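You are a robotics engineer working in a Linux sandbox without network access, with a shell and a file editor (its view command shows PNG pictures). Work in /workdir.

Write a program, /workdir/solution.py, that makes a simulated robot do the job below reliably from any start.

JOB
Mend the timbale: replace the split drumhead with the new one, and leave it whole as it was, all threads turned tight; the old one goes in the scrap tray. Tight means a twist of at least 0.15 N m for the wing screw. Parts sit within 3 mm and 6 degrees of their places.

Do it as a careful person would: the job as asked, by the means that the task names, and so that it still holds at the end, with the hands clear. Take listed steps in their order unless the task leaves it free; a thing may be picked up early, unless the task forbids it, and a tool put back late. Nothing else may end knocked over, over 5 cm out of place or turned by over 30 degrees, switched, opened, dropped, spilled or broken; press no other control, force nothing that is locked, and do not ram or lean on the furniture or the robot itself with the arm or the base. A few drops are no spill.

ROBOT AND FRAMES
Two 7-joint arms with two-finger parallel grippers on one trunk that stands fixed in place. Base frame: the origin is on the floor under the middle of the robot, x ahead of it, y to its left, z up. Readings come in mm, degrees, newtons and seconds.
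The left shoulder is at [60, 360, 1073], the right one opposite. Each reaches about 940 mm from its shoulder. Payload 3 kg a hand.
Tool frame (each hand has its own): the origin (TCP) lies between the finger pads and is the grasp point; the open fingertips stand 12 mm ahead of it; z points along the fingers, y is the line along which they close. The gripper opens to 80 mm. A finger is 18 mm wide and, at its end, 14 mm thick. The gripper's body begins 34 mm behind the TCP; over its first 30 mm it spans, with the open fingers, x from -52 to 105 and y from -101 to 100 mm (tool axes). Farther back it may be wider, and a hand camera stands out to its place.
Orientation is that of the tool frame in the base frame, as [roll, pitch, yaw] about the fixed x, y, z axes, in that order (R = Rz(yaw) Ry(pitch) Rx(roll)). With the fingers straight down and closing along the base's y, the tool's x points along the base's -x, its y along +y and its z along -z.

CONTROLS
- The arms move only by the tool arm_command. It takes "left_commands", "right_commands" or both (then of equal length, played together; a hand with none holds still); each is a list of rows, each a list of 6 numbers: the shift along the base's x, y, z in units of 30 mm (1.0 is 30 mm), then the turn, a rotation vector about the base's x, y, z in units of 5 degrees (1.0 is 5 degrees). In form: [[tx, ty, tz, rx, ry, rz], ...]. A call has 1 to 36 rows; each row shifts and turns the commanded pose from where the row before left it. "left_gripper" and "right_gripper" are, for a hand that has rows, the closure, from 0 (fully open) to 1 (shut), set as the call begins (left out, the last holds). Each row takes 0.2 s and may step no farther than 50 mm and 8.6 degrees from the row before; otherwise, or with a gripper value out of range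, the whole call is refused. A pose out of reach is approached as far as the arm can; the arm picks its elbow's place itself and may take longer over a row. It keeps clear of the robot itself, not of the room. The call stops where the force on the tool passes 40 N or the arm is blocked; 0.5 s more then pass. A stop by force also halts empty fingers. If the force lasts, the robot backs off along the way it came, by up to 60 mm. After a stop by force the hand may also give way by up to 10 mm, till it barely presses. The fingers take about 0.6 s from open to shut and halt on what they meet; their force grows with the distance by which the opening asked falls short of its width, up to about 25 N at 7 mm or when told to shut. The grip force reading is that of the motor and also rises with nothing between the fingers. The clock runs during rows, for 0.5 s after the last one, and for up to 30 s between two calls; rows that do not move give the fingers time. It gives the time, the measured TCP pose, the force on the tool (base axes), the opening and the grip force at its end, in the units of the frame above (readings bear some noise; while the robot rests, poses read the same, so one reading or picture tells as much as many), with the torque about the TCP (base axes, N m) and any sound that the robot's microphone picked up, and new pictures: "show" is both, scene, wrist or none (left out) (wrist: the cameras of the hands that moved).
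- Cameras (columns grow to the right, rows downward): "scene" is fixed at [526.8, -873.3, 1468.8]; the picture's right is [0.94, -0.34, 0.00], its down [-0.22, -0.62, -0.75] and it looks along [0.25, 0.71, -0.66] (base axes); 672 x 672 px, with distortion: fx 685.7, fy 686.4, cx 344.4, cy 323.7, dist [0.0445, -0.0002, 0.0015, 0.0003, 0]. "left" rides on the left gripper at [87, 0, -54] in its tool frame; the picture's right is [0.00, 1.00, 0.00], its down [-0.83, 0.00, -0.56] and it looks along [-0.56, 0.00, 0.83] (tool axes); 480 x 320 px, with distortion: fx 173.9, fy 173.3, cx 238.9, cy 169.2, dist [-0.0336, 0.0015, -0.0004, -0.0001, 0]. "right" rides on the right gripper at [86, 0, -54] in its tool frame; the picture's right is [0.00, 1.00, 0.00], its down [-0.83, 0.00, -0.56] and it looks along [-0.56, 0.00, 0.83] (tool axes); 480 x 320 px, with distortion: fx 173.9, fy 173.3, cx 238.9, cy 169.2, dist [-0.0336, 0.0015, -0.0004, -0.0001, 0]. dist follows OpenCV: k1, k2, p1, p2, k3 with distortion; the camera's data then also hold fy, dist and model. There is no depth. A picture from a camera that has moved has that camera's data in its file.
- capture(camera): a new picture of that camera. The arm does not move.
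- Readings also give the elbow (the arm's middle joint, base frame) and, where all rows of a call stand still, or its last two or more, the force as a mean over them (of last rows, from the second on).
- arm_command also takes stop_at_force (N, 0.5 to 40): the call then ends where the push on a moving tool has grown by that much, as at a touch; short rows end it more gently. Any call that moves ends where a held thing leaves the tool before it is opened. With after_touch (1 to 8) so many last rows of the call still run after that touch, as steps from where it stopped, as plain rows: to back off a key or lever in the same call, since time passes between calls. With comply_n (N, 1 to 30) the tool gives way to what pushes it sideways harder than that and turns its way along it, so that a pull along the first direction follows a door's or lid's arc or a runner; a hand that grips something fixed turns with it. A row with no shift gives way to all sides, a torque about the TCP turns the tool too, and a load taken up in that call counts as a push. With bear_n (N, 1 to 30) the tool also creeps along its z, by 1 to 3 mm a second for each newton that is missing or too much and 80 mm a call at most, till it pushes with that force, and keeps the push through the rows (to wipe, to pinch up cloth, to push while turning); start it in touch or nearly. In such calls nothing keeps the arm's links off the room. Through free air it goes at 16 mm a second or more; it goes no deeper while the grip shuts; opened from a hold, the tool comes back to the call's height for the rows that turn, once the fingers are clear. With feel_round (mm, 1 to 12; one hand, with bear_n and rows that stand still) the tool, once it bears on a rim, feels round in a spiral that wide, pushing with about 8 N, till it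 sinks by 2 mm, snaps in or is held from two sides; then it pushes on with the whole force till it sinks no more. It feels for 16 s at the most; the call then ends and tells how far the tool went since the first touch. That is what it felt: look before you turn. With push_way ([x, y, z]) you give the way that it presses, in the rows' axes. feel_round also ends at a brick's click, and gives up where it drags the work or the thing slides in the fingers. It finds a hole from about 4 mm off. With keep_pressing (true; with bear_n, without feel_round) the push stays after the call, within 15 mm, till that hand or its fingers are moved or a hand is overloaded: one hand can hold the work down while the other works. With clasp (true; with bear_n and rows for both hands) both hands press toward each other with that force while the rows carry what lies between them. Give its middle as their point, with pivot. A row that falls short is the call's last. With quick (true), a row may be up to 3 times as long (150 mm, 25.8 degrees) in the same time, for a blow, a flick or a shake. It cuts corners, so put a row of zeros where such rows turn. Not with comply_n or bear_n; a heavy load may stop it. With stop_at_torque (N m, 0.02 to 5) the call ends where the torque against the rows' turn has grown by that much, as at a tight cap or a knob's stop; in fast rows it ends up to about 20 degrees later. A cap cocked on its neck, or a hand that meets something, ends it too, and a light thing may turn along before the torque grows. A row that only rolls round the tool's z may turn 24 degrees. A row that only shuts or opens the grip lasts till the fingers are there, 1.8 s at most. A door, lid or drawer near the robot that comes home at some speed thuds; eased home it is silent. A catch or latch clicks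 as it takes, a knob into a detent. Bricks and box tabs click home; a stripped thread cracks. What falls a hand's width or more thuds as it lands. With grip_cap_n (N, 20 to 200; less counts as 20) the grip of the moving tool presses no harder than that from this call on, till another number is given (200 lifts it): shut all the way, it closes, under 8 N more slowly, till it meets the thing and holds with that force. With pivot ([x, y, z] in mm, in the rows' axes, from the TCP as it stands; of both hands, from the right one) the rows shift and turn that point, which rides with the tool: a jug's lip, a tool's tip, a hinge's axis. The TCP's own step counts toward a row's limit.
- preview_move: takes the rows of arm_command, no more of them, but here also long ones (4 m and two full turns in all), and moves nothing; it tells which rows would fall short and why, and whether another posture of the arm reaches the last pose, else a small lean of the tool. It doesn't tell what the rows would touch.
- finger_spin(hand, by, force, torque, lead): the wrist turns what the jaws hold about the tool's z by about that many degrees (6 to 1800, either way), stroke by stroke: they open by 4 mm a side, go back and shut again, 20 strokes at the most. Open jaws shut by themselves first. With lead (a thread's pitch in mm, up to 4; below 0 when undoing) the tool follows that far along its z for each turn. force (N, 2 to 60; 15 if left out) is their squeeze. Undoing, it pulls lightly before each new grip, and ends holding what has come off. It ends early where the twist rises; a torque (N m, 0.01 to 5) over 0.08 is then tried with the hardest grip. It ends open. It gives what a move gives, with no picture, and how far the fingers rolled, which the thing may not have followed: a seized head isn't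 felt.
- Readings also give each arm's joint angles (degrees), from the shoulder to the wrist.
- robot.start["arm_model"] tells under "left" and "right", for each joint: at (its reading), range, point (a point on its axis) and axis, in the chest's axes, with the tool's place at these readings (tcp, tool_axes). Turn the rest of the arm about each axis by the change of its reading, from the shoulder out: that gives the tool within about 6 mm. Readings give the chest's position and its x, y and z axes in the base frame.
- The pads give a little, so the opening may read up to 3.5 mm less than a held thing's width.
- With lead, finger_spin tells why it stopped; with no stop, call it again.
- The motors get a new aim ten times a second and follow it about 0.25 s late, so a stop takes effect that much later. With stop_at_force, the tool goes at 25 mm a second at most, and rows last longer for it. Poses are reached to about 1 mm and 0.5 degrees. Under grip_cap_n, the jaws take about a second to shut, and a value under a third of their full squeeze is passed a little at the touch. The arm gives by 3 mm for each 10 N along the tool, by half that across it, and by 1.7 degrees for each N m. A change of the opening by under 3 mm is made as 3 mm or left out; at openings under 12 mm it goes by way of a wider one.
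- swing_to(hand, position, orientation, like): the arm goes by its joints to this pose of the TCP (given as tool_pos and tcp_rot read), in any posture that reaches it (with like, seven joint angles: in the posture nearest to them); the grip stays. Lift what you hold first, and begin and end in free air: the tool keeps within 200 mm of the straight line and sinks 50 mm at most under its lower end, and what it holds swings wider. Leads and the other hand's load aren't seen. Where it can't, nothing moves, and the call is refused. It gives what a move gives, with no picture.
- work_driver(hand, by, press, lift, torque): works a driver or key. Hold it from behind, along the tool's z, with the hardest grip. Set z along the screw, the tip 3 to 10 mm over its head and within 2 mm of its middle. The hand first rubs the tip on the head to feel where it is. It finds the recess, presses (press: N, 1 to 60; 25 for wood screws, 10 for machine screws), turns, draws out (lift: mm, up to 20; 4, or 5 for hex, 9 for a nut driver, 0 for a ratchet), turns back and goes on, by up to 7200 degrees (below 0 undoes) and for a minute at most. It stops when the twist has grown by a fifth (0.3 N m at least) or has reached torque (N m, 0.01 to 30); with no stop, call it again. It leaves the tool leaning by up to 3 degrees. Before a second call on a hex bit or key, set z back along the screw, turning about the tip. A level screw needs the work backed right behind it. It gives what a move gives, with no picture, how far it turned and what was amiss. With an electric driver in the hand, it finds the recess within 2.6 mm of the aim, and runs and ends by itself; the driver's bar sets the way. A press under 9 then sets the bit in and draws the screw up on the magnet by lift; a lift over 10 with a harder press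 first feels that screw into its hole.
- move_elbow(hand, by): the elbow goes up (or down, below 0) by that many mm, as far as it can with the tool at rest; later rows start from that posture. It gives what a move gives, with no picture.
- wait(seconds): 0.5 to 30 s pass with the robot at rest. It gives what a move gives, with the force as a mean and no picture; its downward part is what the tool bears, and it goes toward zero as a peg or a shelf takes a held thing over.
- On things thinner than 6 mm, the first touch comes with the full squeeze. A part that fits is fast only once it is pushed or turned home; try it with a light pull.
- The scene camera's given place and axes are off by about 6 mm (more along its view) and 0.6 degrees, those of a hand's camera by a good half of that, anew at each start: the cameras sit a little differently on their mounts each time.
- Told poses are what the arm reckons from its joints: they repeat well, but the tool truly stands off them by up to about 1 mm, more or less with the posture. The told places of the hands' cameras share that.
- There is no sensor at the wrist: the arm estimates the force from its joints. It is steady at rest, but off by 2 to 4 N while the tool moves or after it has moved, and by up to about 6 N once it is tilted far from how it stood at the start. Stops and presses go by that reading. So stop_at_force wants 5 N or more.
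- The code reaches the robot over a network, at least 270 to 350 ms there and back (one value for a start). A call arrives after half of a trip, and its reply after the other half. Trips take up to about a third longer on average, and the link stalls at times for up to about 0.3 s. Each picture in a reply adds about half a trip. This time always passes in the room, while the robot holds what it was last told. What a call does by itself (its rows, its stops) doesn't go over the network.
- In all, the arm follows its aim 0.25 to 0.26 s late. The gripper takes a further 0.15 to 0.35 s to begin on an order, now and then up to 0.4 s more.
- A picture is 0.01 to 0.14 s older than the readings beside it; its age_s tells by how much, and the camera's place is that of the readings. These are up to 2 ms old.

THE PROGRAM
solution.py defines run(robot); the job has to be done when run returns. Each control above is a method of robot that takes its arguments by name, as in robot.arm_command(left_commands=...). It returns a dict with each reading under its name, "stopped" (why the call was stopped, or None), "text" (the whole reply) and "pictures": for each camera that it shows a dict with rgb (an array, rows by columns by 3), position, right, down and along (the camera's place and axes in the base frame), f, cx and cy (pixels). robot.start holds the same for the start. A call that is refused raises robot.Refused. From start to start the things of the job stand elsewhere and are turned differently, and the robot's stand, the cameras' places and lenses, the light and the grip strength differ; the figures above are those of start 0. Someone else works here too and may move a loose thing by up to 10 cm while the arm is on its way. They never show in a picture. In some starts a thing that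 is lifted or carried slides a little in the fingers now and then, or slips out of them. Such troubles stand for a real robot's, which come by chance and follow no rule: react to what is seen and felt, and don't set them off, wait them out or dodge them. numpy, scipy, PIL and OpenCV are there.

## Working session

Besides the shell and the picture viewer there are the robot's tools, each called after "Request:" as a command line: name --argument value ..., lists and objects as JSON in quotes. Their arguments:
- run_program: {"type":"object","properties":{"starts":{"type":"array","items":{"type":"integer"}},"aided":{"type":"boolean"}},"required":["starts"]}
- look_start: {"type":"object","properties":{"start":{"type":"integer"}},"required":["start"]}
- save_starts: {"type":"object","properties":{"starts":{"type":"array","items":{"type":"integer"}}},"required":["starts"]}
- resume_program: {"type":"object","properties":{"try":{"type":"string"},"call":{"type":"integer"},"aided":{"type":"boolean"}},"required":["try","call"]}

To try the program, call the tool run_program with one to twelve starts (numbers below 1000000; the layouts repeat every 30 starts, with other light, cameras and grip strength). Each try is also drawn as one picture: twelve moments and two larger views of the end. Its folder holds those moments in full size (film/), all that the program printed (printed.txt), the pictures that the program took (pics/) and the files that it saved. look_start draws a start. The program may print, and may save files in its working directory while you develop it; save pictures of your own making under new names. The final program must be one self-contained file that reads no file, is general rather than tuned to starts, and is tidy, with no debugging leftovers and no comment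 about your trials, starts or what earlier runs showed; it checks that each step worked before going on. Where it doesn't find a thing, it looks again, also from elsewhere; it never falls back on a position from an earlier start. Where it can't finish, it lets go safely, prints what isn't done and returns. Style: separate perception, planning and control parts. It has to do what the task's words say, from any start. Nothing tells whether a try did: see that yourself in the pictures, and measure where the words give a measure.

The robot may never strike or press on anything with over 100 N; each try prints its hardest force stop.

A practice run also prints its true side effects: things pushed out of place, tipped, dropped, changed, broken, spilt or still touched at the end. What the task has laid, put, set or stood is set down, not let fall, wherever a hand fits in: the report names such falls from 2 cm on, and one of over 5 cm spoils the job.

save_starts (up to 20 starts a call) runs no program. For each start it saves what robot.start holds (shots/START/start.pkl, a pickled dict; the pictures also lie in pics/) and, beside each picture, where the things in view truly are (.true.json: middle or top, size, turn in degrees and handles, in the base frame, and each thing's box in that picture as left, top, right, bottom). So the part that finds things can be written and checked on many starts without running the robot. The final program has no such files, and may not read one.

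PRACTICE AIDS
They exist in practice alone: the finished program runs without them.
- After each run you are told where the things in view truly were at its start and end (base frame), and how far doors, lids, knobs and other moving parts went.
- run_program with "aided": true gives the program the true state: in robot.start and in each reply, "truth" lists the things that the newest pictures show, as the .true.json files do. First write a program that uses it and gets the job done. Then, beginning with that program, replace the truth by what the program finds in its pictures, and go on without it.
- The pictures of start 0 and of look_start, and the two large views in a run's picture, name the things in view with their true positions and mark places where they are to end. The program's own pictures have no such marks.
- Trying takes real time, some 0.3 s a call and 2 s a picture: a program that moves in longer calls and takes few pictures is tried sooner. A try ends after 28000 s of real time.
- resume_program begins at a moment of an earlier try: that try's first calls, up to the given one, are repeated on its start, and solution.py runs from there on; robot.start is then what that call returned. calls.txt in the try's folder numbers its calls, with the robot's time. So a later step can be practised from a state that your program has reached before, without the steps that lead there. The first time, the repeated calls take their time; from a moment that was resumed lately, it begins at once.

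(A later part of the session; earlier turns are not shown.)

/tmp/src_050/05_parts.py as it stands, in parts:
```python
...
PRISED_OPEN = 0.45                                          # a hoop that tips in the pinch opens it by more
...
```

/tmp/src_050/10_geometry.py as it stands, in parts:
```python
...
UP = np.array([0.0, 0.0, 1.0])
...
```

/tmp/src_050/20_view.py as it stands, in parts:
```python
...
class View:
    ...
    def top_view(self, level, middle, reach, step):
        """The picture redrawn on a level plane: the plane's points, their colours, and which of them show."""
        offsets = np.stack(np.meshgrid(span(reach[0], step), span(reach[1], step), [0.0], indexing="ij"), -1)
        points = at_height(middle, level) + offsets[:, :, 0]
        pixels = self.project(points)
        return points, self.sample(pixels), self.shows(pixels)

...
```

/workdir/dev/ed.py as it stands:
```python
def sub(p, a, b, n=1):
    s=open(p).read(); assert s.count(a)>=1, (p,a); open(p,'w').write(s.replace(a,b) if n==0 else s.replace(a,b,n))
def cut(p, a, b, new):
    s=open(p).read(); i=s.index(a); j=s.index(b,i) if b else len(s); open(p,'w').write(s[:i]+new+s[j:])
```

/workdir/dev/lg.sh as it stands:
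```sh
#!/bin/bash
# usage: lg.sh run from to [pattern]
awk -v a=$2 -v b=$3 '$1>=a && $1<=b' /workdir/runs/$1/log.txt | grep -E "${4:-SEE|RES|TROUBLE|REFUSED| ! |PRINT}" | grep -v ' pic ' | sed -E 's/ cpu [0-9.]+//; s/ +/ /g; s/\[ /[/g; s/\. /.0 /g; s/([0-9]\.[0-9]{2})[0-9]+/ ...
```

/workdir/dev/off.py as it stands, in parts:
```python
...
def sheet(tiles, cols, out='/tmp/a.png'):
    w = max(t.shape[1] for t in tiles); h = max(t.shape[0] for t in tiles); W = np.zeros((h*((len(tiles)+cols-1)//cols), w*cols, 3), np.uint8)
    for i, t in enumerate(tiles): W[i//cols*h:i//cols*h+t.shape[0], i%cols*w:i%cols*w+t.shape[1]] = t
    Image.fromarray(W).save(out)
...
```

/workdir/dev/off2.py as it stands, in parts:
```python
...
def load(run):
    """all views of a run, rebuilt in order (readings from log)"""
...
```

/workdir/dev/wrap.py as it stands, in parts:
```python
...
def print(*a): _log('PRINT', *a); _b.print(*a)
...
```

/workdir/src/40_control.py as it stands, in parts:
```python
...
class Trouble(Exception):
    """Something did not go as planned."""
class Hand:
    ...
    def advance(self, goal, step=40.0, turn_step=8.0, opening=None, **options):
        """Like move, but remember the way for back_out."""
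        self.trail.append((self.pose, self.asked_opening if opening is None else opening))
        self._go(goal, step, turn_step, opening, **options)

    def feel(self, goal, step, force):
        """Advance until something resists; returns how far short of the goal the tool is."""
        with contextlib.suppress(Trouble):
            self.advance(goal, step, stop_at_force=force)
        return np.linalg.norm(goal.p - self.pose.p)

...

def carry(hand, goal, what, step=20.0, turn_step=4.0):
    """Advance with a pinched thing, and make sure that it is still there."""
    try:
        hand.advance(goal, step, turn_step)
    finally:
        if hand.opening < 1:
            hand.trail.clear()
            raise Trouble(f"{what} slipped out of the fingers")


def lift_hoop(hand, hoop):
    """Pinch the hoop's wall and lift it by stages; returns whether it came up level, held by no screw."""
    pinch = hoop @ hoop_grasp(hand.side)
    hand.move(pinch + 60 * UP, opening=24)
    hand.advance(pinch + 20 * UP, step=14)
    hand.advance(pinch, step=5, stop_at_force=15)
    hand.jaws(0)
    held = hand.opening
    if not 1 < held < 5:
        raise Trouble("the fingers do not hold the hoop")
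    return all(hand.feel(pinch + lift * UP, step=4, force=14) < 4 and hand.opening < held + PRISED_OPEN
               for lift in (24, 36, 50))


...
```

```bash
cd /workdir; W=200 dev/lg.sh 058_start140 0 900 'TROUBLE|REFUSED|SEE locate_hoop|lower_hoop|stand_screw_up>follow| ! ' | grep -v 'tighten>' | sed -E 's/ q \[[^]]*\]//; s/ DR.*//' | head -70; grep -n "refit_hoop(self)" -A22 src/50_job.py
```

```text
 12 1012.9 SEE locate_hoop [634.9 150.8 778.8] yaw -2.3 tilt 12.4 
 18 1035.0 SEE locate_hoop [634.4 150.5 779.4] yaw -2.3 tilt 12.0 
 24 1051.5 SEE locate_hoop [634.3 150.6 779.7] yaw -2.3 tilt 11.6 
 34 1076.1 .0 lower_hoop>carry>advance l [664.6,235.1,825.4] [-178.7,-0.1,170.7] o 1.9 F [-0.3,-0.8,0.5] Tz -0.04
 35 1079.4 .0 lower_hoop>feel>advance l [662.9,235.5,802.4] [-178.6,-0.1,170.7] o 1.9 F [-0.3,-1.1,0.6] Tz -0.02
 43 1091.9 SEE locate_hoop [649.4 153.3 778.4] yaw -0.3 tilt 0.8 
 65 1158.8 .0 clear_foot>stand_screw_up>follow l [587.1,85.3,823.2] [-179.9,-30.9,-170.3] o 5.2 F [0.6,-0.2,1.9] Tz -0.1
 73 1173.3 SEE locate_hoop [648.6 152.9 778.4] yaw -0.7 tilt 0.7 
 97 1236.7 SEE locate_hoop [648.7 152.8 778.4] yaw -0.6 tilt 0.7 
 107 1264.1 .0 lower_hoop>carry>advance l [722.3,-51.7,878.2] [-178.7,-0.1,170.7] o 1.9 F [-0.4,-0.4,-1.0] Tz 0.05
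 108 1267.3 .0 lower_hoop>feel>advance l [722.7,-51.5,855.8] [-178.5,-0.2,170.6] o 1.9 F [0.0,0.5,1.4] Tz -0.14
 116 1280.4 SEE locate_hoop [708.3 -132.7 831.0 ] yaw -0.9 tilt 1.0 
 124 1301.0 SEE locate_hoop [707.6 -132.4 831.6] yaw -0.5 tilt 1.0 
 140 1352.9 .0 start_screw>stand_screw_up>follow r [780.6,-76.5,883.5] [-179.6,-29.5,112.3] o 5.2 F [-5.4,-5.6,-1.5] Tz -0.19
 141 1354.9 .0 start_screw>stand_screw_up>follow r [781.5,-76.8,877.5] [-179.9,-29.9,112.5] o 5.2 F [-7.6,-7.1,11.2] Tz 0.0
 149 1369.2 SEE locate_hoop [706.2 -138.4 831.6] yaw 2.6 tilt 0.7 
 188 1481.8 SEE locate_hoop [705.3 -139.2 831.4] yaw 2.5 tilt 0.8 
 204 1530.6 ! start_screw>stand_screw_up>follow r [619.1,-83.8,877.3] [179.9,8.4,-132.9] o 5.2 F [0.0,-2.4,1.6] Tz -0.24 stopped in row 6 (right hand): the force on the tool
 212 1544.2 SEE locate_hoop [704.9 -138.8 831.3] yaw 2.0 tilt 0.6 
 228 1598.7 .0 start_screw>stand_screw_up>follow r [778.1,-194.6,881.4] [-179.9,-31.8,-99.4] o 28.9 F [-0.5,-0.7,0.6] Tz -0.15
 229 1599.9 .0 start_screw>stand_screw_up>follow r [778.3,-195.1,877.0] [180.0,-31.7,-99.3] o 28.9 F [1.1,-1.2,0.1] Tz -0.09
 237 1613.9 SEE locate_hoop [703.8 -138.1 831.6] yaw 2.7 tilt 0.9 
 253 1664.1 .0 start_screw>stand_screw_up>follow r [763.0,-56.8,877.3] [-179.9,-29.9,-54.7] o 5.2 F [3.4,2.3,0.3] Tz -0.08
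 261 1679.8 SEE locate_hoop [702.3 -138.6 831.7] yaw 4.1 tilt 0.2 
 277 1730.7 .0 start_screw>stand_screw_up>follow r [628.6,-72.5,877.1] [-179.7,-0.1,-161.6] o 5.2 F [0.5,-0.4,0.6] Tz -0.07
 285 1743.5 SEE locate_hoop [702.1 -138.1 831.3] yaw 3.7 tilt 0.7 
 324 1856.9 SEE locate_hoop [702.7 -139.0 831.7] yaw 3.4 tilt 0.2 
 363 1968.7 SEE locate_hoop [702.9 -139.2 831.9] yaw 3.2 tilt 0.5 
169:    def refit_hoop(self):
170-        """A hoop that has tipped over is first parked level again, so that its screws can be stood up."""
171-        hand = self.hand_for(self.rack.pose.p)
172-        if self.measure(self.hoop, hand).tilt > 4:
173-            self.move_hoop(hand, parking_place(self.rack.pose), leeway=6)
174-        for index in range(len(SCREW_PLACES)):
175-            self.clear_foot(index, hand)
176-        seat = self.measure(self.shell, hand) - HOOP_DEPTH * UP
177-        if not sits_on(self.move_hoop(hand, seat, leeway=4), self.shell.pose, HOOP_DEPTH):
178-            raise Trouble("the hoop does not sit level on the head")
179-
180-    def move_hoop(self, hand, place, leeway):
181-        if not lift_hoop(hand, self.measure(self.hoop, hand)):
182-            raise Trouble("the hoop does not come up level")
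183-        set_hoop_down(hand, place, leeway)
184-        self.hoop.pose = place
185-        return self.measure(self.hoop, hand)
186-
187-    def clear_foot(self, index, hand):
188-        """Stand up a screw of the parked hoop that has fallen over with its foot under the hoop."""
189-        for _ in range(3):
190-            screw = locate_screw(hand.survey(self.ear(index), 74, CLOSE_VIEWS[0]), self.ear(index))
191-            if screw is None or not overhangs_head(screw, self.hoop.pose):
```

```bash
cd /workdir; awk '$1>=198 && $1<=206' runs/058_start140/log.txt | grep -v ' pic ' | cut -c1-420; grep -E ' ! ' runs/058_start140/log.txt | grep -i 'force on' | cut -c1-60,150-330; awk '$1>=134 && $1<=143' runs/058_start140/log.txt | grep -v ' pic ' | cut -c1-220
```

```text
 199  1518.3 . start_screws>start_screw>look_at_screw>survey>move r [632.0, -71.9, 913.4] [179.8, -0.2, -45.0] o 79.5 F [-0.3, -0.5, 1.0] Tz -0.15 q [  2  29  27 106 -17  49 -97]  DR [-632.    71.9 -913.4]
 200  1518.3 SEE locate_screw [631.7 -72.7 838.5] yaw 160.7 tilt 40.0  cpu 1.5
 201  1523.6 . start_screws>start_screw>stand_screw_up>move r [619.1, -86.1, 917.5] [-179.8, 12.3, -133.7] o 55.9 F [0.0, -1.3, 1.2] Tz -0.16 q [ 11  20  15 120  -1  29 -21]  DR [-619.1   86.1 -917.5]
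 202  1526.3 . start_screws>start_screw>stand_screw_up>advance r [619.3, -86.4, 870.4] [179.9, 12.0, -133.2] o 55.9 F [0.2, -1.3, 0.4] Tz -0.11 q [ 12  26  14 120  -3  24 -21]  DR [-619.3   86.4 -870.4]
 203  1528.6 . start_screws>start_screw>stand_screw_up>jaws r [619.1, -86.4, 870.4] [179.9, 12.0, -133.2] o 5.2 F [0.1, -1.4, 0.4] Tz -0.12 q [ 12  26  14 120  -3  24 -21]  DR [-619.1   86.4 -870.4]
 204  1530.6 ! start_screws>start_screw>stand_screw_up>follow r [619.1, -83.8, 877.3] [179.9, 8.4, -132.9] o 5.2 F [0.0, -2.4, 1.6] Tz -0.24 q [ 13  26  13 117  -4  30 -19] stopped in row 6 (right hand): the force on the tool passed its limit at 40 N (the reading DR [-619.1   83.8 -877.3]
 205  1532.5 . start_screws>start_screw>stand_screw_up>jaws r [619.1, -83.9, 876.5] [179.9, 8.4, -132.9] o 40.3 F [-0.1, -1.9, 0.0] Tz -0.21 q [ 13  26  13 117  -4  30 -19]  DR [-619.1   83.9 -876.5]
 206  1534.4 . start_screws>start_screw>stand_screw_up>rise>move r [618.2, -84.7, 1019.6] [179.9, 0.3, -132.9] o 40.3 F [-0.1, -2.6, 0.2] Tz -0.14 q [ 14  16  14 106  -4  58 -18]  DR [ -618.2    84.7 -1019.6]
 204  1530.6 ! start_screws>start_screw>stand_screw_up>follo26  13 117  -4  30 -19] stopped in row 6 (right hand): the force on the tool passed its limit at 40 N (the reading DR [-619.1   83.8 -877.3]
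 135  1334.6 . start_screws>start_screw>look_at_screw>survey>move r [779.0, -63.2, 911.2] [179.8, 0.3, -45.2] o 79.5 F [-0.4, -1.2, 0.0] Tz -0.13 q [   7   58   28   58  -25   70 -103]  DR [-779.    63.2 -911.2]
 136  1334.6 SEE locate_screw [777.1 -63.3 839.3] yaw 134.5 tilt 41.6  cpu 1.0
 137  1340.2 . start_screws>start_screw>stand_screw_up>move r [758.5, -66.0, 915.8] [179.9, 11.8, -170.5] o 55.9 F [0.5, -1.1, -0.9] Tz -0.31 q [ 17  41   8  84 -11  44  20]  DR [-758.5   66.  -915.8]
 138  1342.8 . start_screws>start_screw>stand_screw_up>advance r [758.1, -66.9, 872.8] [-179.8, 12.3, -169.6] o 55.9 F [-0.1, -0.5, 0.5] Tz -0.06 q [ 17  45   7  85 -12  39  20]  DR [-758.1   66.9 -872.8]
 139  1344.8 . start_screws>start_screw>stand_screw_up>jaws r [758.4, -61.2, 876.6] [179.9, 12.5, -170.5] o 7.4 F [3.4, 8.7, 4.3] Tz -0.8 q [ 18  45   7  84 -12  39  22]  DR [-758.4   61.2 -876.6]
 140  1352.9 . start_screws>start_screw>stand_screw_up>follow r [780.6, -76.5, 883.5] [-179.6, -29.5, 112.3] o 5.2 F [-5.4, -5.6, -1.5] Tz -0.19 q [10 60 10 55 22 71 74]  DR [-780.6   76.5 -883.5]
 141  1354.9 . start_screws>start_screw>stand_screw_up>follow r [781.5, -76.8, 877.5] [-179.9, -29.9, 112.5] o 5.2 F [-7.6, -7.1, 11.2] Tz 0.0 q [10 61 10 55 22 71 74]  DR [-781.5   76.8 -877.5]
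 142  1357.3 . start_screws>start_screw>stand_screw_up>jaws r [780.7, -76.9, 878.0] [-179.6, -30.0, 112.3] o 40.3 F [-0.7, -1.2, 0.9] Tz -0.18 q [10 60 10 55 22 71 74]  DR [-780.7   76.9 -878. ]
 143  1359.2 . start_screws>start_screw>stand_screw_up>rise>move r [782.3, -75.2, 1014.7] [179.3, 0.1, 112.6] o 40.3 F [-0.4, -1.7, 0.3] Tz -0.24 q [23 49 -3 52  2 78 88]  DR [ -782.3    75.2 -1014.7]
```

```bash
cd /workdir; python3 - <<'E'
exec(open('/workdir/dev/ed.py').read())
cut('src/40_control.py','def carry(hand, goal, what','def lift_hoop(','''def check_held(hand, what):
    """After a slip there is nothing to put back, so the way back is forgotten."""
    if hand.opening < 1:
        hand.trail.clear()
        raise Trouble(f"{what} slipped out of the fingers")


def carry(hand, goal, what, step=20.0, turn_step=4.0):
    """Advance with a pinched thing, and make sure that it is still there."""
    try:
        hand.advance(goal, step, turn_step)
    finally:
        check_held(hand, what)


''')
sub('src/40_control.py','''    return all(hand.feel(pinch + lift * UP, step=4, force=14) < 4 and hand.opening < held + PRISED_OPEN
               for lift in (24, 36, 50))
''','''    for lift in (24, 36, 50):
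        short = hand.feel(pinch + lift * UP, step=4, force=14)
        check_held(hand, "the hoop")
        if short > 4 or hand.opening > held + PRISED_OPEN:
            return False
    return True
''')
E
dev/build.sh; python3 dev/mock.py | tail -3; rm -rf /tmp/src_059; cp -r src /tmp/src_059; dev/build.sh dev/wrap.py
```

```text
1509 solution.py
The timbale is mended.
599 1352.6000000001084
1574 solution.py
```

Request:
run_program --starts '[142,143,144,145,146,147,148,149,150,151,152,153]'

```text
start 142: the program ran to its end; ended at 2524 s after 1031 calls; force stops 0; side effects: none; picture: runs/059_start142/film.png
truly, at the start (base frame, mm): new drumhead middle [825.0, 290.0, 784.0], turned -90.0 degrees; drum hoop middle [710.0, -30.0, 843.0], turned -90.0 degrees; wing screw middle [780.0, -100.0, 834.0], turned -90.0 degrees; wing screw middle [780.0, 40.0, 834.0], turned -90.0 degrees; wing screw middle [640.0, 40.0, 835.0], turned -90.0 degrees; wing screw middle [640.0, -100.0, 835.0], turned -90.0 degrees; split drumhead middle [710.0, -30.0, 836.0], turned -90.0 degrees; scrap tray top [820.0, -355.0, 753.0], turned -90.0 degrees; timbale shell middle [710.0, -30.0, 794.0], turned -90.0 degrees; drum board middle [760.0, -30.0, 759.0], turned -90.0 degrees; scrap tray middle [820.0, -355.0, 760.0], turned -90.0 degrees
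truly, at the end (base frame, mm): new drumhead middle [713.0, -32.0, 835.0], turned -115.0 degrees; drum hoop middle [713.0, -32.0, 843.0], turned -93.0 degrees; wing screw middle [780.0, -104.0, 834.0], turned -107.0 degrees; wing screw middle [786.0, 36.0, 834.0], turned -99.0 degrees; wing screw middle [646.0, 41.0, 834.0], turned 137.0 degrees; wing screw middle [640.0, -99.0, 834.0], turned 138.0 degrees; split drumhead middle [826.0, -355.0, 758.0], turned -135.0 degrees; scrap tray top [821.0, -355.0, 753.0], turned -90.0 degrees
The timbale is mended.

start 143: the program ran to its end; ended at 2426 s after 977 calls; force stops 0; side effects: none; picture: runs/059_start143/film.png
truly, at the start (base frame, mm): new drumhead middle [825.0, 290.0, 784.0], turned -90.0 degrees; drum hoop middle [710.0, -30.0, 843.0], turned -90.0 degrees; wing screw middle [780.0, -100.0, 834.0], turned -90.0 degrees; wing screw middle [780.0, 40.0, 834.0], turned -90.0 degrees; wing screw middle [640.0, 40.0, 835.0], turned -90.0 degrees; wing screw middle [640.0, -100.0, 835.0], turned -90.0 degrees; split drumhead middle [710.0, -30.0, 836.0], turned -90.0 degrees; scrap tray top [820.0, -355.0, 753.0], turned -90.0 degrees; timbale shell middle [710.0, -30.0, 794.0], turned -90.0 degrees
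truly, at the end (base frame, mm): new drumhead middle [711.0, -29.0, 835.0], turned -115.0 degrees; drum hoop middle [710.0, -28.0, 843.0], turned -92.0 degrees; wing screw middle [778.0, -101.0, 834.0], turned -125.0 degrees; wing screw middle [783.0, 39.0, 834.0], turned -102.0 degrees; wing screw middle [643.0, 44.0, 834.0], turned 131.0 degrees; wing screw middle [638.0, -96.0, 834.0], turned 173.0 degrees; split drumhead middle [825.0, -352.0, 758.0], turned -135.0 degrees; scrap tray top [821.0, -354.0, 753.0], turned -90.0 degrees; blue synth lead middle [736.0, 555.0, 742.0]
The timbale is mended.

start 144: the program ran to its end; ended at 2398 s after 986 calls; force stops 0; side effects: none; picture: runs/059_start144/film.png
truly, at the start (base frame, mm): new drumhead middle [825.0, 190.0, 784.0], turned -90.0 degrees; drum hoop middle [710.0, -130.0, 843.0], turned -90.0 degrees; wing screw middle [780.0, -200.0, 834.0], turned -90.0 degrees; wing screw middle [780.0, -60.0, 834.0], turned -90.0 degrees; wing screw middle [640.0, -60.0, 835.0], turned -90.0 degrees; wing screw middle [640.0, -200.0, 835.0], turned -90.0 degrees; split drumhead middle [710.0, -130.0, 836.0], turned -90.0 degrees; scrap tray top [820.0, -455.0, 753.0], turned -90.0 degrees
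truly, at the end (base frame, mm): new drumhead middle [712.0, -127.0, 835.0], turned -114.0 degrees; drum hoop middle [711.0, -126.0, 843.0], turned -92.0 degrees; wing screw middle [778.0, -200.0, 834.0], turned -11.0 degrees; wing screw middle [785.0, -60.0, 834.0], turned -140.0 degrees; wing screw middle [645.0, -53.0, 834.0], turned 94.0 degrees; wing screw middle [638.0, -193.0, 834.0], turned 150.0 degrees; split drumhead middle [827.0, -449.0, 758.0], turned -135.0 degrees; scrap tray top [821.0, -454.0, 753.0], turned -90.0 degrees; blue synth lead middle [736.0, 455.0, 742.0]
The timbale is mended.

start 145: the program ran to its end; ended at 2426 s after 993 calls; force stops 0; side effects: none; picture: runs/059_start145/film.png
truly, at the start (base frame, mm): new drumhead middle [825.0, 290.0, 784.0], turned -90.0 degrees; drum hoop middle [710.0, -30.0, 843.0], turned -90.0 degrees; wing screw middle [780.0, -100.0, 834.0], turned -90.0 degrees; wing screw middle [780.0, 40.0, 834.0], turned -90.0 degrees; wing screw middle [640.0, 40.0, 835.0], turned -90.0 degrees; wing screw middle [640.0, -100.0, 835.0], turned -90.0 degrees; split drumhead middle [710.0, -30.0, 836.0], turned -90.0 degrees; scrap tray top [820.0, -355.0, 753.0], turned -90.0 degrees; timbale shell middle [710.0, -30.0, 794.0], turned -90.0 degrees; scrap tray middle [820.0, -355.0, 760.0], turned -90.0 degrees; drum board middle [760.0, -30.0, 759.0], turned -90.0 degrees
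truly, at the end (base frame, mm): new drumhead middle [707.0, -29.0, 835.0], turned -119.0 degrees; drum hoop middle [708.0, -27.0, 843.0], turned -90.0 degrees; wing screw middle [778.0, -98.0, 834.0], turned -122.0 degrees; wing screw middle [777.0, 42.0, 834.0], turned -86.0 degrees; wing screw middle [637.0, 41.0, 834.0], turned 136.0 degrees; wing screw middle [638.0, -99.0, 834.0], turned 179.0 degrees; split drumhead middle [829.0, -345.0, 758.0], turned -133.0 degrees; scrap tray top [821.0, -354.0, 753.0], turned -90.0 degrees; blue synth lead middle [736.0, 555.0, 742.0]
The timbale is mended.

start 146: the program ran to its end; ended at 2852 s after 1175 calls; force stops 0; side effects: none; picture: runs/059_start146/film.png
truly, at the start (base frame, mm): new drumhead middle [825.0, 290.0, 784.0], turned -90.0 degrees; drum hoop middle [710.0, -30.0, 843.0], turned -90.0 degrees; wing screw middle [780.0, -100.0, 834.0], turned -90.0 degrees; wing screw middle [780.0, 40.0, 834.0], turned -90.0 degrees; wing screw middle [640.0, 40.0, 835.0], turned -90.0 degrees; wing screw middle [640.0, -100.0, 835.0], turned -90.0 degrees; split drumhead middle [710.0, -30.0, 836.0], turned -90.0 degrees; scrap tray top [820.0, -355.0, 753.0], turned -90.0 degrees; timbale shell middle [710.0, -30.0, 794.0], turned -90.0 degrees
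truly, at the end (base frame, mm): new drumhead middle [714.0, -37.0, 835.0], turned -120.0 degrees; drum hoop middle [714.0, -36.0, 843.0], turned -96.0 degrees; wing screw middle [776.0, -113.0, 834.0], turned 170.0 degrees; wing screw middle [791.0, 27.0, 834.0], turned -108.0 degrees; wing screw middle [652.0, 41.0, 834.0], turned 122.0 degrees; wing screw middle [637.0, -98.0, 834.0], turned 163.0 degrees; split drumhead middle [825.0, -352.0, 758.0], turned -135.0 degrees; scrap tray top [821.0, -356.0, 753.0], turned -90.0 degrees; blue synth lead middle [736.0, 555.0, 742.0]
The timbale is mended.

start 147: the program ran to its end; ended at 2389 s after 967 calls; force stops 0; side effects: none; picture: runs/059_start147/film.png
truly, at the start (base frame, mm): new drumhead middle [825.0, 290.0, 784.0], turned -90.0 degrees; drum hoop middle [710.0, -30.0, 843.0], turned -90.0 degrees; wing screw middle [780.0, -100.0, 834.0], turned -90.0 degrees; wing screw middle [780.0, 40.0, 834.0], turned -90.0 degrees; wing screw middle [640.0, 40.0, 835.0], turned -90.0 degrees; wing screw middle [640.0, -100.0, 835.0], turned -90.0 degrees; split drumhead middle [710.0, -30.0, 836.0], turned -90.0 degrees; scrap tray top [820.0, -355.0, 753.0], turned -90.0 degrees; timbale shell middle [710.0, -30.0, 794.0], turned -90.0 degrees; scrap tray middle [820.0, -355.0, 760.0], turned -90.0 degrees
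truly, at the end (base frame, mm): new drumhead middle [712.0, -31.0, 835.0], turned -119.0 degrees; drum hoop middle [712.0, -31.0, 843.0], turned -94.0 degrees; wing screw middle [777.0, -106.0, 834.0], turned -128.0 degrees; wing screw middle [787.0, 34.0, 834.0], turned -109.0 degrees; wing screw middle [647.0, 44.0, 834.0], turned 139.0 degrees; wing screw middle [637.0, -96.0, 834.0], turned 173.0 degrees; split drumhead middle [824.0, -352.0, 758.0], turned -134.0 degrees; scrap tray top [821.0, -355.0, 753.0], turned -90.0 degrees; blue synth lead middle [736.0, 555.0, 742.0]
The timbale is mended.

start 148: the program ran to its end; ended at 3124 s after 1269 calls; force stops 0; side effects: none; picture: runs/059_start148/film.png
truly, at the start (base frame, mm): new drumhead middle [825.0, 290.0, 784.0], turned -90.0 degrees; drum hoop middle [710.0, -30.0, 843.0], turned -90.0 degrees; wing screw middle [780.0, -100.0, 834.0], turned -90.0 degrees; wing screw middle [780.0, 40.0, 834.0], turned -90.0 degrees; wing screw middle [640.0, 40.0, 835.0], turned -90.0 degrees; wing screw middle [640.0, -100.0, 835.0], turned -90.0 degrees; split drumhead middle [710.0, -30.0, 836.0], turned -90.0 degrees; scrap tray top [820.0, -355.0, 753.0], turned -90.0 degrees; scrap tray middle [820.0, -355.0, 760.0], turned -90.0 degrees; timbale shell middle [710.0, -30.0, 794.0], turned -90.0 degrees; drum board middle [760.0, -30.0, 759.0], turned -90.0 degrees
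truly, at the end (base frame, mm): new drumhead middle [714.0, -34.0, 835.0], turned -123.0 degrees; drum hoop middle [713.0, -34.0, 843.0], turned -93.0 degrees; wing screw middle [780.0, -107.0, 834.0], turned -90.0 degrees; wing screw middle [787.0, 33.0, 834.0], turned 112.0 degrees; wing screw middle [647.0, 39.0, 834.0], turned 137.0 degrees; wing screw middle [640.0, -100.0, 834.0], turned 173.0 degrees; split drumhead middle [826.0, -353.0, 758.0], turned -134.0 degrees; scrap tray top [821.0, -355.0, 753.0], turned -90.0 degrees
The timbale is mended.

start 149: the program ran to its end; ended at 784 s after 281 calls; force stops 0; side effects: none; picture: runs/059_start149/film.png
truly, at the start (base frame, mm): new drumhead middle [825.0, 290.0, 784.0], turned -90.0 degrees; drum hoop middle [710.0, -30.0, 843.0], turned -90.0 degrees; wing screw middle [780.0, -100.0, 834.0], turned -90.0 degrees; wing screw middle [780.0, 40.0, 834.0], turned -90.0 degrees; wing screw middle [640.0, 40.0, 835.0], turned -90.0 degrees; wing screw middle [640.0, -100.0, 835.0], turned -90.0 degrees; split drumhead middle [710.0, -30.0, 836.0], turned -90.0 degrees; scrap tray top [820.0, -355.0, 753.0], turned -90.0 degrees; scrap tray middle [820.0, -355.0, 760.0], turned -90.0 degrees; timbale shell middle [710.0, -30.0, 794.0], turned -90.0 degrees; drum board middle [760.0, -30.0, 759.0], turned -90.0 degrees
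truly, at the end (base frame, mm): new drumhead middle [825.0, 290.0, 784.0], turned -90.0 degrees; drum hoop middle [651.0, 255.0, 790.0], turned -90.0 degrees; wing screw middle [721.0, 184.0, 786.0], turned -30.0 degrees; wing screw middle [720.0, 324.0, 786.0], turned 16.0 degrees; wing screw middle [581.0, 324.0, 781.0], turned 12.0 degrees; wing screw middle [582.0, 184.0, 781.0], turned -26.0 degrees; split drumhead middle [832.0, -348.0, 758.0], turned -136.0 degrees; scrap tray top [820.0, -355.0, 753.0], turned -90.0 degrees; timbale shell middle [710.0, -30.0, 794.0], turned -90.0 degrees; drum board middle [760.0, -30.0, 759.0], turned -90.0 degrees; scrap tray middle [820.0, -355.0, 760.0], turned -90.0 degrees
CRASH   try: _run(r)
         ~~~~^^^
  File "solution.py", line 1501, in run
    insist(robot, repair.hands, step)
    ~~~~~~^^^^^^^^^^^^^^^^^^^^^^^^^^^
  File "solution.py", line 1488, in insist
    return step()
  File "solution.py", line 1373, in scrap_old_head
    hand = self.hand_for(self.tray.pose.p)
                         ^^^^^^^^^^^^^^^^
AttributeError: 'NoneType' object has no attribute 'p'

start 150: the program ran to its end; ended at 2332 s after 905 calls; force stops 0; side effects: none; picture: runs/059_start150/film.png
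truly, at the start (base frame, mm): new drumhead middle [825.0, 190.0, 784.0], turned -90.0 degrees; drum hoop middle [710.0, -130.0, 843.0], turned -90.0 degrees; wing screw middle [780.0, -200.0, 834.0], turned -90.0 degrees; wing screw middle [780.0, -60.0, 834.0], turned -90.0 degrees; wing screw middle [640.0, -60.0, 835.0], turned -90.0 degrees; wing screw middle [640.0, -200.0, 835.0], turned -90.0 degrees; split drumhead middle [710.0, -130.0, 836.0], turned -90.0 degrees; scrap tray top [820.0, -455.0, 753.0], turned -90.0 degrees; timbale shell middle [710.0, -130.0, 794.0], turned -90.0 degrees; scrap tray middle [820.0, -455.0, 760.0], turned -90.0 degrees
truly, at the end (base frame, mm): new drumhead middle [710.0, -128.0, 835.0], turned -114.0 degrees; drum hoop middle [709.0, -128.0, 843.0], turned -93.0 degrees; wing screw middle [777.0, -201.0, 834.0], turned -9.0 degrees; wing screw middle [783.0, -61.0, 834.0], turned -142.0 degrees; wing screw middle [643.0, -55.0, 834.0], turned 96.0 degrees; wing screw middle [637.0, -195.0, 834.0], turned 137.0 degrees; split drumhead middle [826.0, -451.0, 758.0], turned -134.0 degrees; scrap tray top [821.0, -454.0, 753.0], turned -90.0 degrees; blue synth lead middle [736.0, 455.0, 742.0]
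The timbale is mended.

start 151: the program ran to its end; ended at 2146 s after 832 calls; force stops 0; side effects: none; picture: runs/059_start151/film.png
truly, at the start (base frame, mm): new drumhead middle [825.0, 240.0, 784.0], turned -90.0 degrees; drum hoop middle [710.0, -80.0, 843.0], turned -90.0 degrees; wing screw middle [780.0, -150.0, 834.0], turned -90.0 degrees; wing screw middle [780.0, -10.0, 834.0], turned -90.0 degrees; wing screw middle [640.0, -10.0, 835.0], turned -90.0 degrees; wing screw middle [640.0, -150.0, 835.0], turned -90.0 degrees; split drumhead middle [710.0, -80.0, 836.0], turned -90.0 degrees; scrap tray top [820.0, -405.0, 753.0], turned -90.0 degrees; timbale shell middle [710.0, -80.0, 794.0], turned -90.0 degrees; scrap tray middle [820.0, -405.0, 760.0], turned -90.0 degrees; drum board middle [760.0, -80.0, 759.0], turned -90.0 degrees
truly, at the end (base frame, mm): new drumhead middle [708.0, -79.0, 835.0], turned -113.0 degrees; drum hoop middle [709.0, -79.0, 843.0], turned -93.0 degrees; wing screw middle [776.0, -151.0, 834.0], turned -121.0 degrees; wing screw middle [781.0, -11.0, 834.0], turned -141.0 degrees; wing screw middle [641.0, -6.0, 834.0], turned 111.0 degrees; wing screw middle [636.0, -146.0, 834.0], turned 161.0 degrees; split drumhead middle [829.0, -399.0, 758.0], turned -135.0 degrees; scrap tray top [820.0, -405.0, 753.0], turned -90.0 degrees
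The timbale is mended.

start 152: the program ran to its end; ended at 2283 s after 907 calls; force stops 0; side effects: none; picture: runs/059_start152/film.png
truly, at the start (base frame, mm): new drumhead middle [825.0, 190.0, 784.0], turned -90.0 degrees; drum hoop middle [710.0, -130.0, 843.0], turned -90.0 degrees; wing screw middle [780.0, -200.0, 834.0], turned -90.0 degrees; wing screw middle [780.0, -60.0, 834.0], turned -90.0 degrees; wing screw middle [640.0, -60.0, 835.0], turned -90.0 degrees; wing screw middle [640.0, -200.0, 835.0], turned -90.0 degrees; split drumhead middle [710.0, -130.0, 836.0], turned -90.0 degrees; scrap tray top [820.0, -455.0, 753.0], turned -90.0 degrees; timbale shell middle [710.0, -130.0, 794.0], turned -90.0 degrees; scrap tray middle [820.0, -455.0, 760.0], turned -90.0 degrees
truly, at the end (base frame, mm): new drumhead middle [707.0, -137.0, 835.0], turned -113.0 degrees; drum hoop middle [705.0, -137.0, 843.0], turned -92.0 degrees; wing screw middle [773.0, -208.0, 834.0], turned 35.0 degrees; wing screw middle [778.0, -68.0, 834.0], turned -164.0 degrees; wing screw middle [638.0, -64.0, 834.0], turned 106.0 degrees; wing screw middle [633.0, -204.0, 835.0], turned 172.0 degrees; split drumhead middle [824.0, -448.0, 758.0], turned -135.0 degrees; scrap tray top [820.0, -455.0, 753.0], turned -90.0 degrees; blue synth lead middle [736.0, 455.0, 742.0]
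The timbale is mended.

start 153: the program ran to its end; ended at 2505 s after 992 calls; force stops 0; side effects: none; picture: runs/059_start153/film.png
truly, at the start (base frame, mm): new drumhead middle [825.0, 290.0, 784.0], turned -90.0 degrees; drum hoop middle [710.0, -30.0, 843.0], turned -90.0 degrees; wing screw middle [780.0, -100.0, 834.0], turned -90.0 degrees; wing screw middle [780.0, 40.0, 834.0], turned -90.0 degrees; wing screw middle [640.0, 40.0, 835.0], turned -90.0 degrees; wing screw middle [640.0, -100.0, 835.0], turned -90.0 degrees; split drumhead middle [710.0, -30.0, 836.0], turned -90.0 degrees; scrap tray top [820.0, -355.0, 753.0], turned -90.0 degrees; scrap tray middle [820.0, -355.0, 760.0], turned -90.0 degrees; timbale shell middle [710.0, -30.0, 794.0], turned -90.0 degrees
truly, at the end (base frame, mm): new drumhead middle [714.0, -28.0, 835.0], turned -119.0 degrees; drum hoop middle [714.0, -28.0, 843.0], turned -93.0 degrees; wing screw middle [780.0, -101.0, 834.0], turned 175.0 degrees; wing screw middle [786.0, 39.0, 834.0], turned -103.0 degrees; wing screw middle [646.0, 46.0, 834.0], turned 144.0 degrees; wing screw middle [640.0, -94.0, 834.0], turned 177.0 degrees; split drumhead middle [828.0, -345.0, 758.0], turned -135.0 degrees; scrap tray top [822.0, -353.0, 753.0], turned -90.0 degrees; blue synth lead middle [736.0, 555.0, 742.0]
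The timbale is mended.
```

```bash
cd /workdir; for r in runs/059_start*; do echo "== $r  troubles $(grep -cE 'TROUBLE|REFUSED' $r/log.txt) sounds $(grep -ciE 'crack|thud' $r/log.txt) standups $(grep -c 'stand_screw_up>jaws' $r/log.txt | awk '{print $1/2}') aims $(grep -c 'lower_hoop>feel' $r/log.txt) pinches $(grep -c 'pinch_head>jaws' $r/log.txt) nontight-stops $(grep ' ! ' $r/log.txt | grep -vc tighten)"; grep -E 'TROUBLE|REFUSED' $r/log.txt | cut -c1-200; done; W=150 dev/lg.sh 059_start149 205 290 'SEE|TROUBLE';  grep ' pic ' runs/059_start149/log.txt | awk '$1>=205 {printf "%s:%s ", $1, $5}'
```

```text
== runs/059_start142  troubles 0 sounds 0 standups 2 aims 2 pinches 4 nontight-stops 0
== runs/059_start143  troubles 0 sounds 0 standups 0 aims 2 pinches 2 nontight-stops 0
== runs/059_start144  troubles 0 sounds 0 standups 0 aims 2 pinches 2 nontight-stops 0
== runs/059_start145  troubles 0 sounds 0 standups 0 aims 2 pinches 3 nontight-stops 0
== runs/059_start146  troubles 0 sounds 0 standups 2 aims 2 pinches 2 nontight-stops 0
== runs/059_start147  troubles 0 sounds 0 standups 0 aims 2 pinches 2 nontight-stops 0
== runs/059_start148  troubles 1 sounds 0 standups 4 aims 2 pinches 5 nontight-stops 0
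 389  1051.0 TROUBLE the fingers do not hold the hoop refit_hoop>move_hoop>lift_hoop>_trouble
== runs/059_start149  troubles 1 sounds 0 standups 0 aims 1 pinches 1 nontight-stops 0
 281   783.7 TROUBLE the scrap tray cannot be seen scrap_old_head>measure>search>_trouble
== runs/059_start150  troubles 0 sounds 0 standups 0 aims 2 pinches 2 nontight-stops 0
== runs/059_start151  troubles 0 sounds 0 standups 0 aims 2 pinches 2 nontight-stops 0
== runs/059_start152  troubles 0 sounds 0 standups 1 aims 2 pinches 2 nontight-stops 0
== runs/059_start153  troubles 0 sounds 0 standups 0 aims 2 pinches 2 nontight-stops 0
 217 655.3 SEE locate_hoop [650.0 254.6 778.6] yaw 0.4 tilt 0.3 
 221 669.6 SEE locate_tray [821.2 -357.7 771.0 ] yaw -0.1 tilt 0.0 
 227 681.8 SEE locate_head [708.1 -30.8 830.0 ] yaw -0.1 tilt 1.5 
 232 695.5 SEE locate_head [707.4 -31.5 828.1] yaw -0.1 tilt 0.3 
 253 734.9 SEE locate_tray None 
 259 745.9 SEE find_tray None 
 265 755.4 SEE find_tray None 
 273 769.7 SEE find_tray None 
 281 783.7 SEE find_tray None 
 281 783.7 TROUBLE the scrap tray cannot be seen scrap_old_head>measure>search>_trouble
213:24 215:25 217:26 221:27 223:28 225:29 227:30 232:31 253:32 255:33 259:34 262:35 265:36 269:37 273:38 277:39 281:40 
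```

```bash
cd /workdir; cat > /tmp/t3.py <<'E'
exec(open('/workdir/dev/off2.py').read())
V=load('059_start149'); T=[]
for k in (27,32,34):
    v=V[k]; points,lab,shown=v.top_view(771,v.tool.p,(480,480),2.0)
    red0=shown&(lab[...,1]>22)&(lab[...,1]>0.95*lab[...,2]); red=ndimage.binary_opening(red0,iterations=2)
    labels,count=ndimage.label(red)
    for label in range(1,count+1):
        print(k,np.sum(labels==label),cv2.minAreaRect(points[labels==label][:,:2].astype(np.float32)))
    T.append(np.ascontiguousarray(v.rgb))
    m=np.dstack([red0*120+red*135,red*255,shown*60]).astype(np.uint8)[80:400]
    T.append(m[:,:480])
sheet(T,2)
E
python3 /tmp/t3.py
```

```text
27 7969 ((824.68798828125, -356.88031005859375), (194.0, 184.0), 90.0)
32 1891 ((828.4312133789062, -356.1329345703125), (192.0, 174.0), 90.0)
32 66 ((754.7071533203125, -287.4432373046875), (24.42300033569336, 11.817580223083496), 23.198591232299805)
34 717 ((715.3382568359375, -353.36334228515625), (15.999998092651367, 187.99996948242188), 0.0)
34 931 ((826.7495727539062, -431.0662841796875), (171.812744140625, 62.62718200683594), 11.888657569885254)
34 18 ((898.33837890625, -267.3633117675781), (7.071067810058594, 7.071067810058594), 45.0)
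34 18 ((899.3384399414062, -304.3633728027344), (7.071067810058594, 7.071067810058594), 45.0)
```

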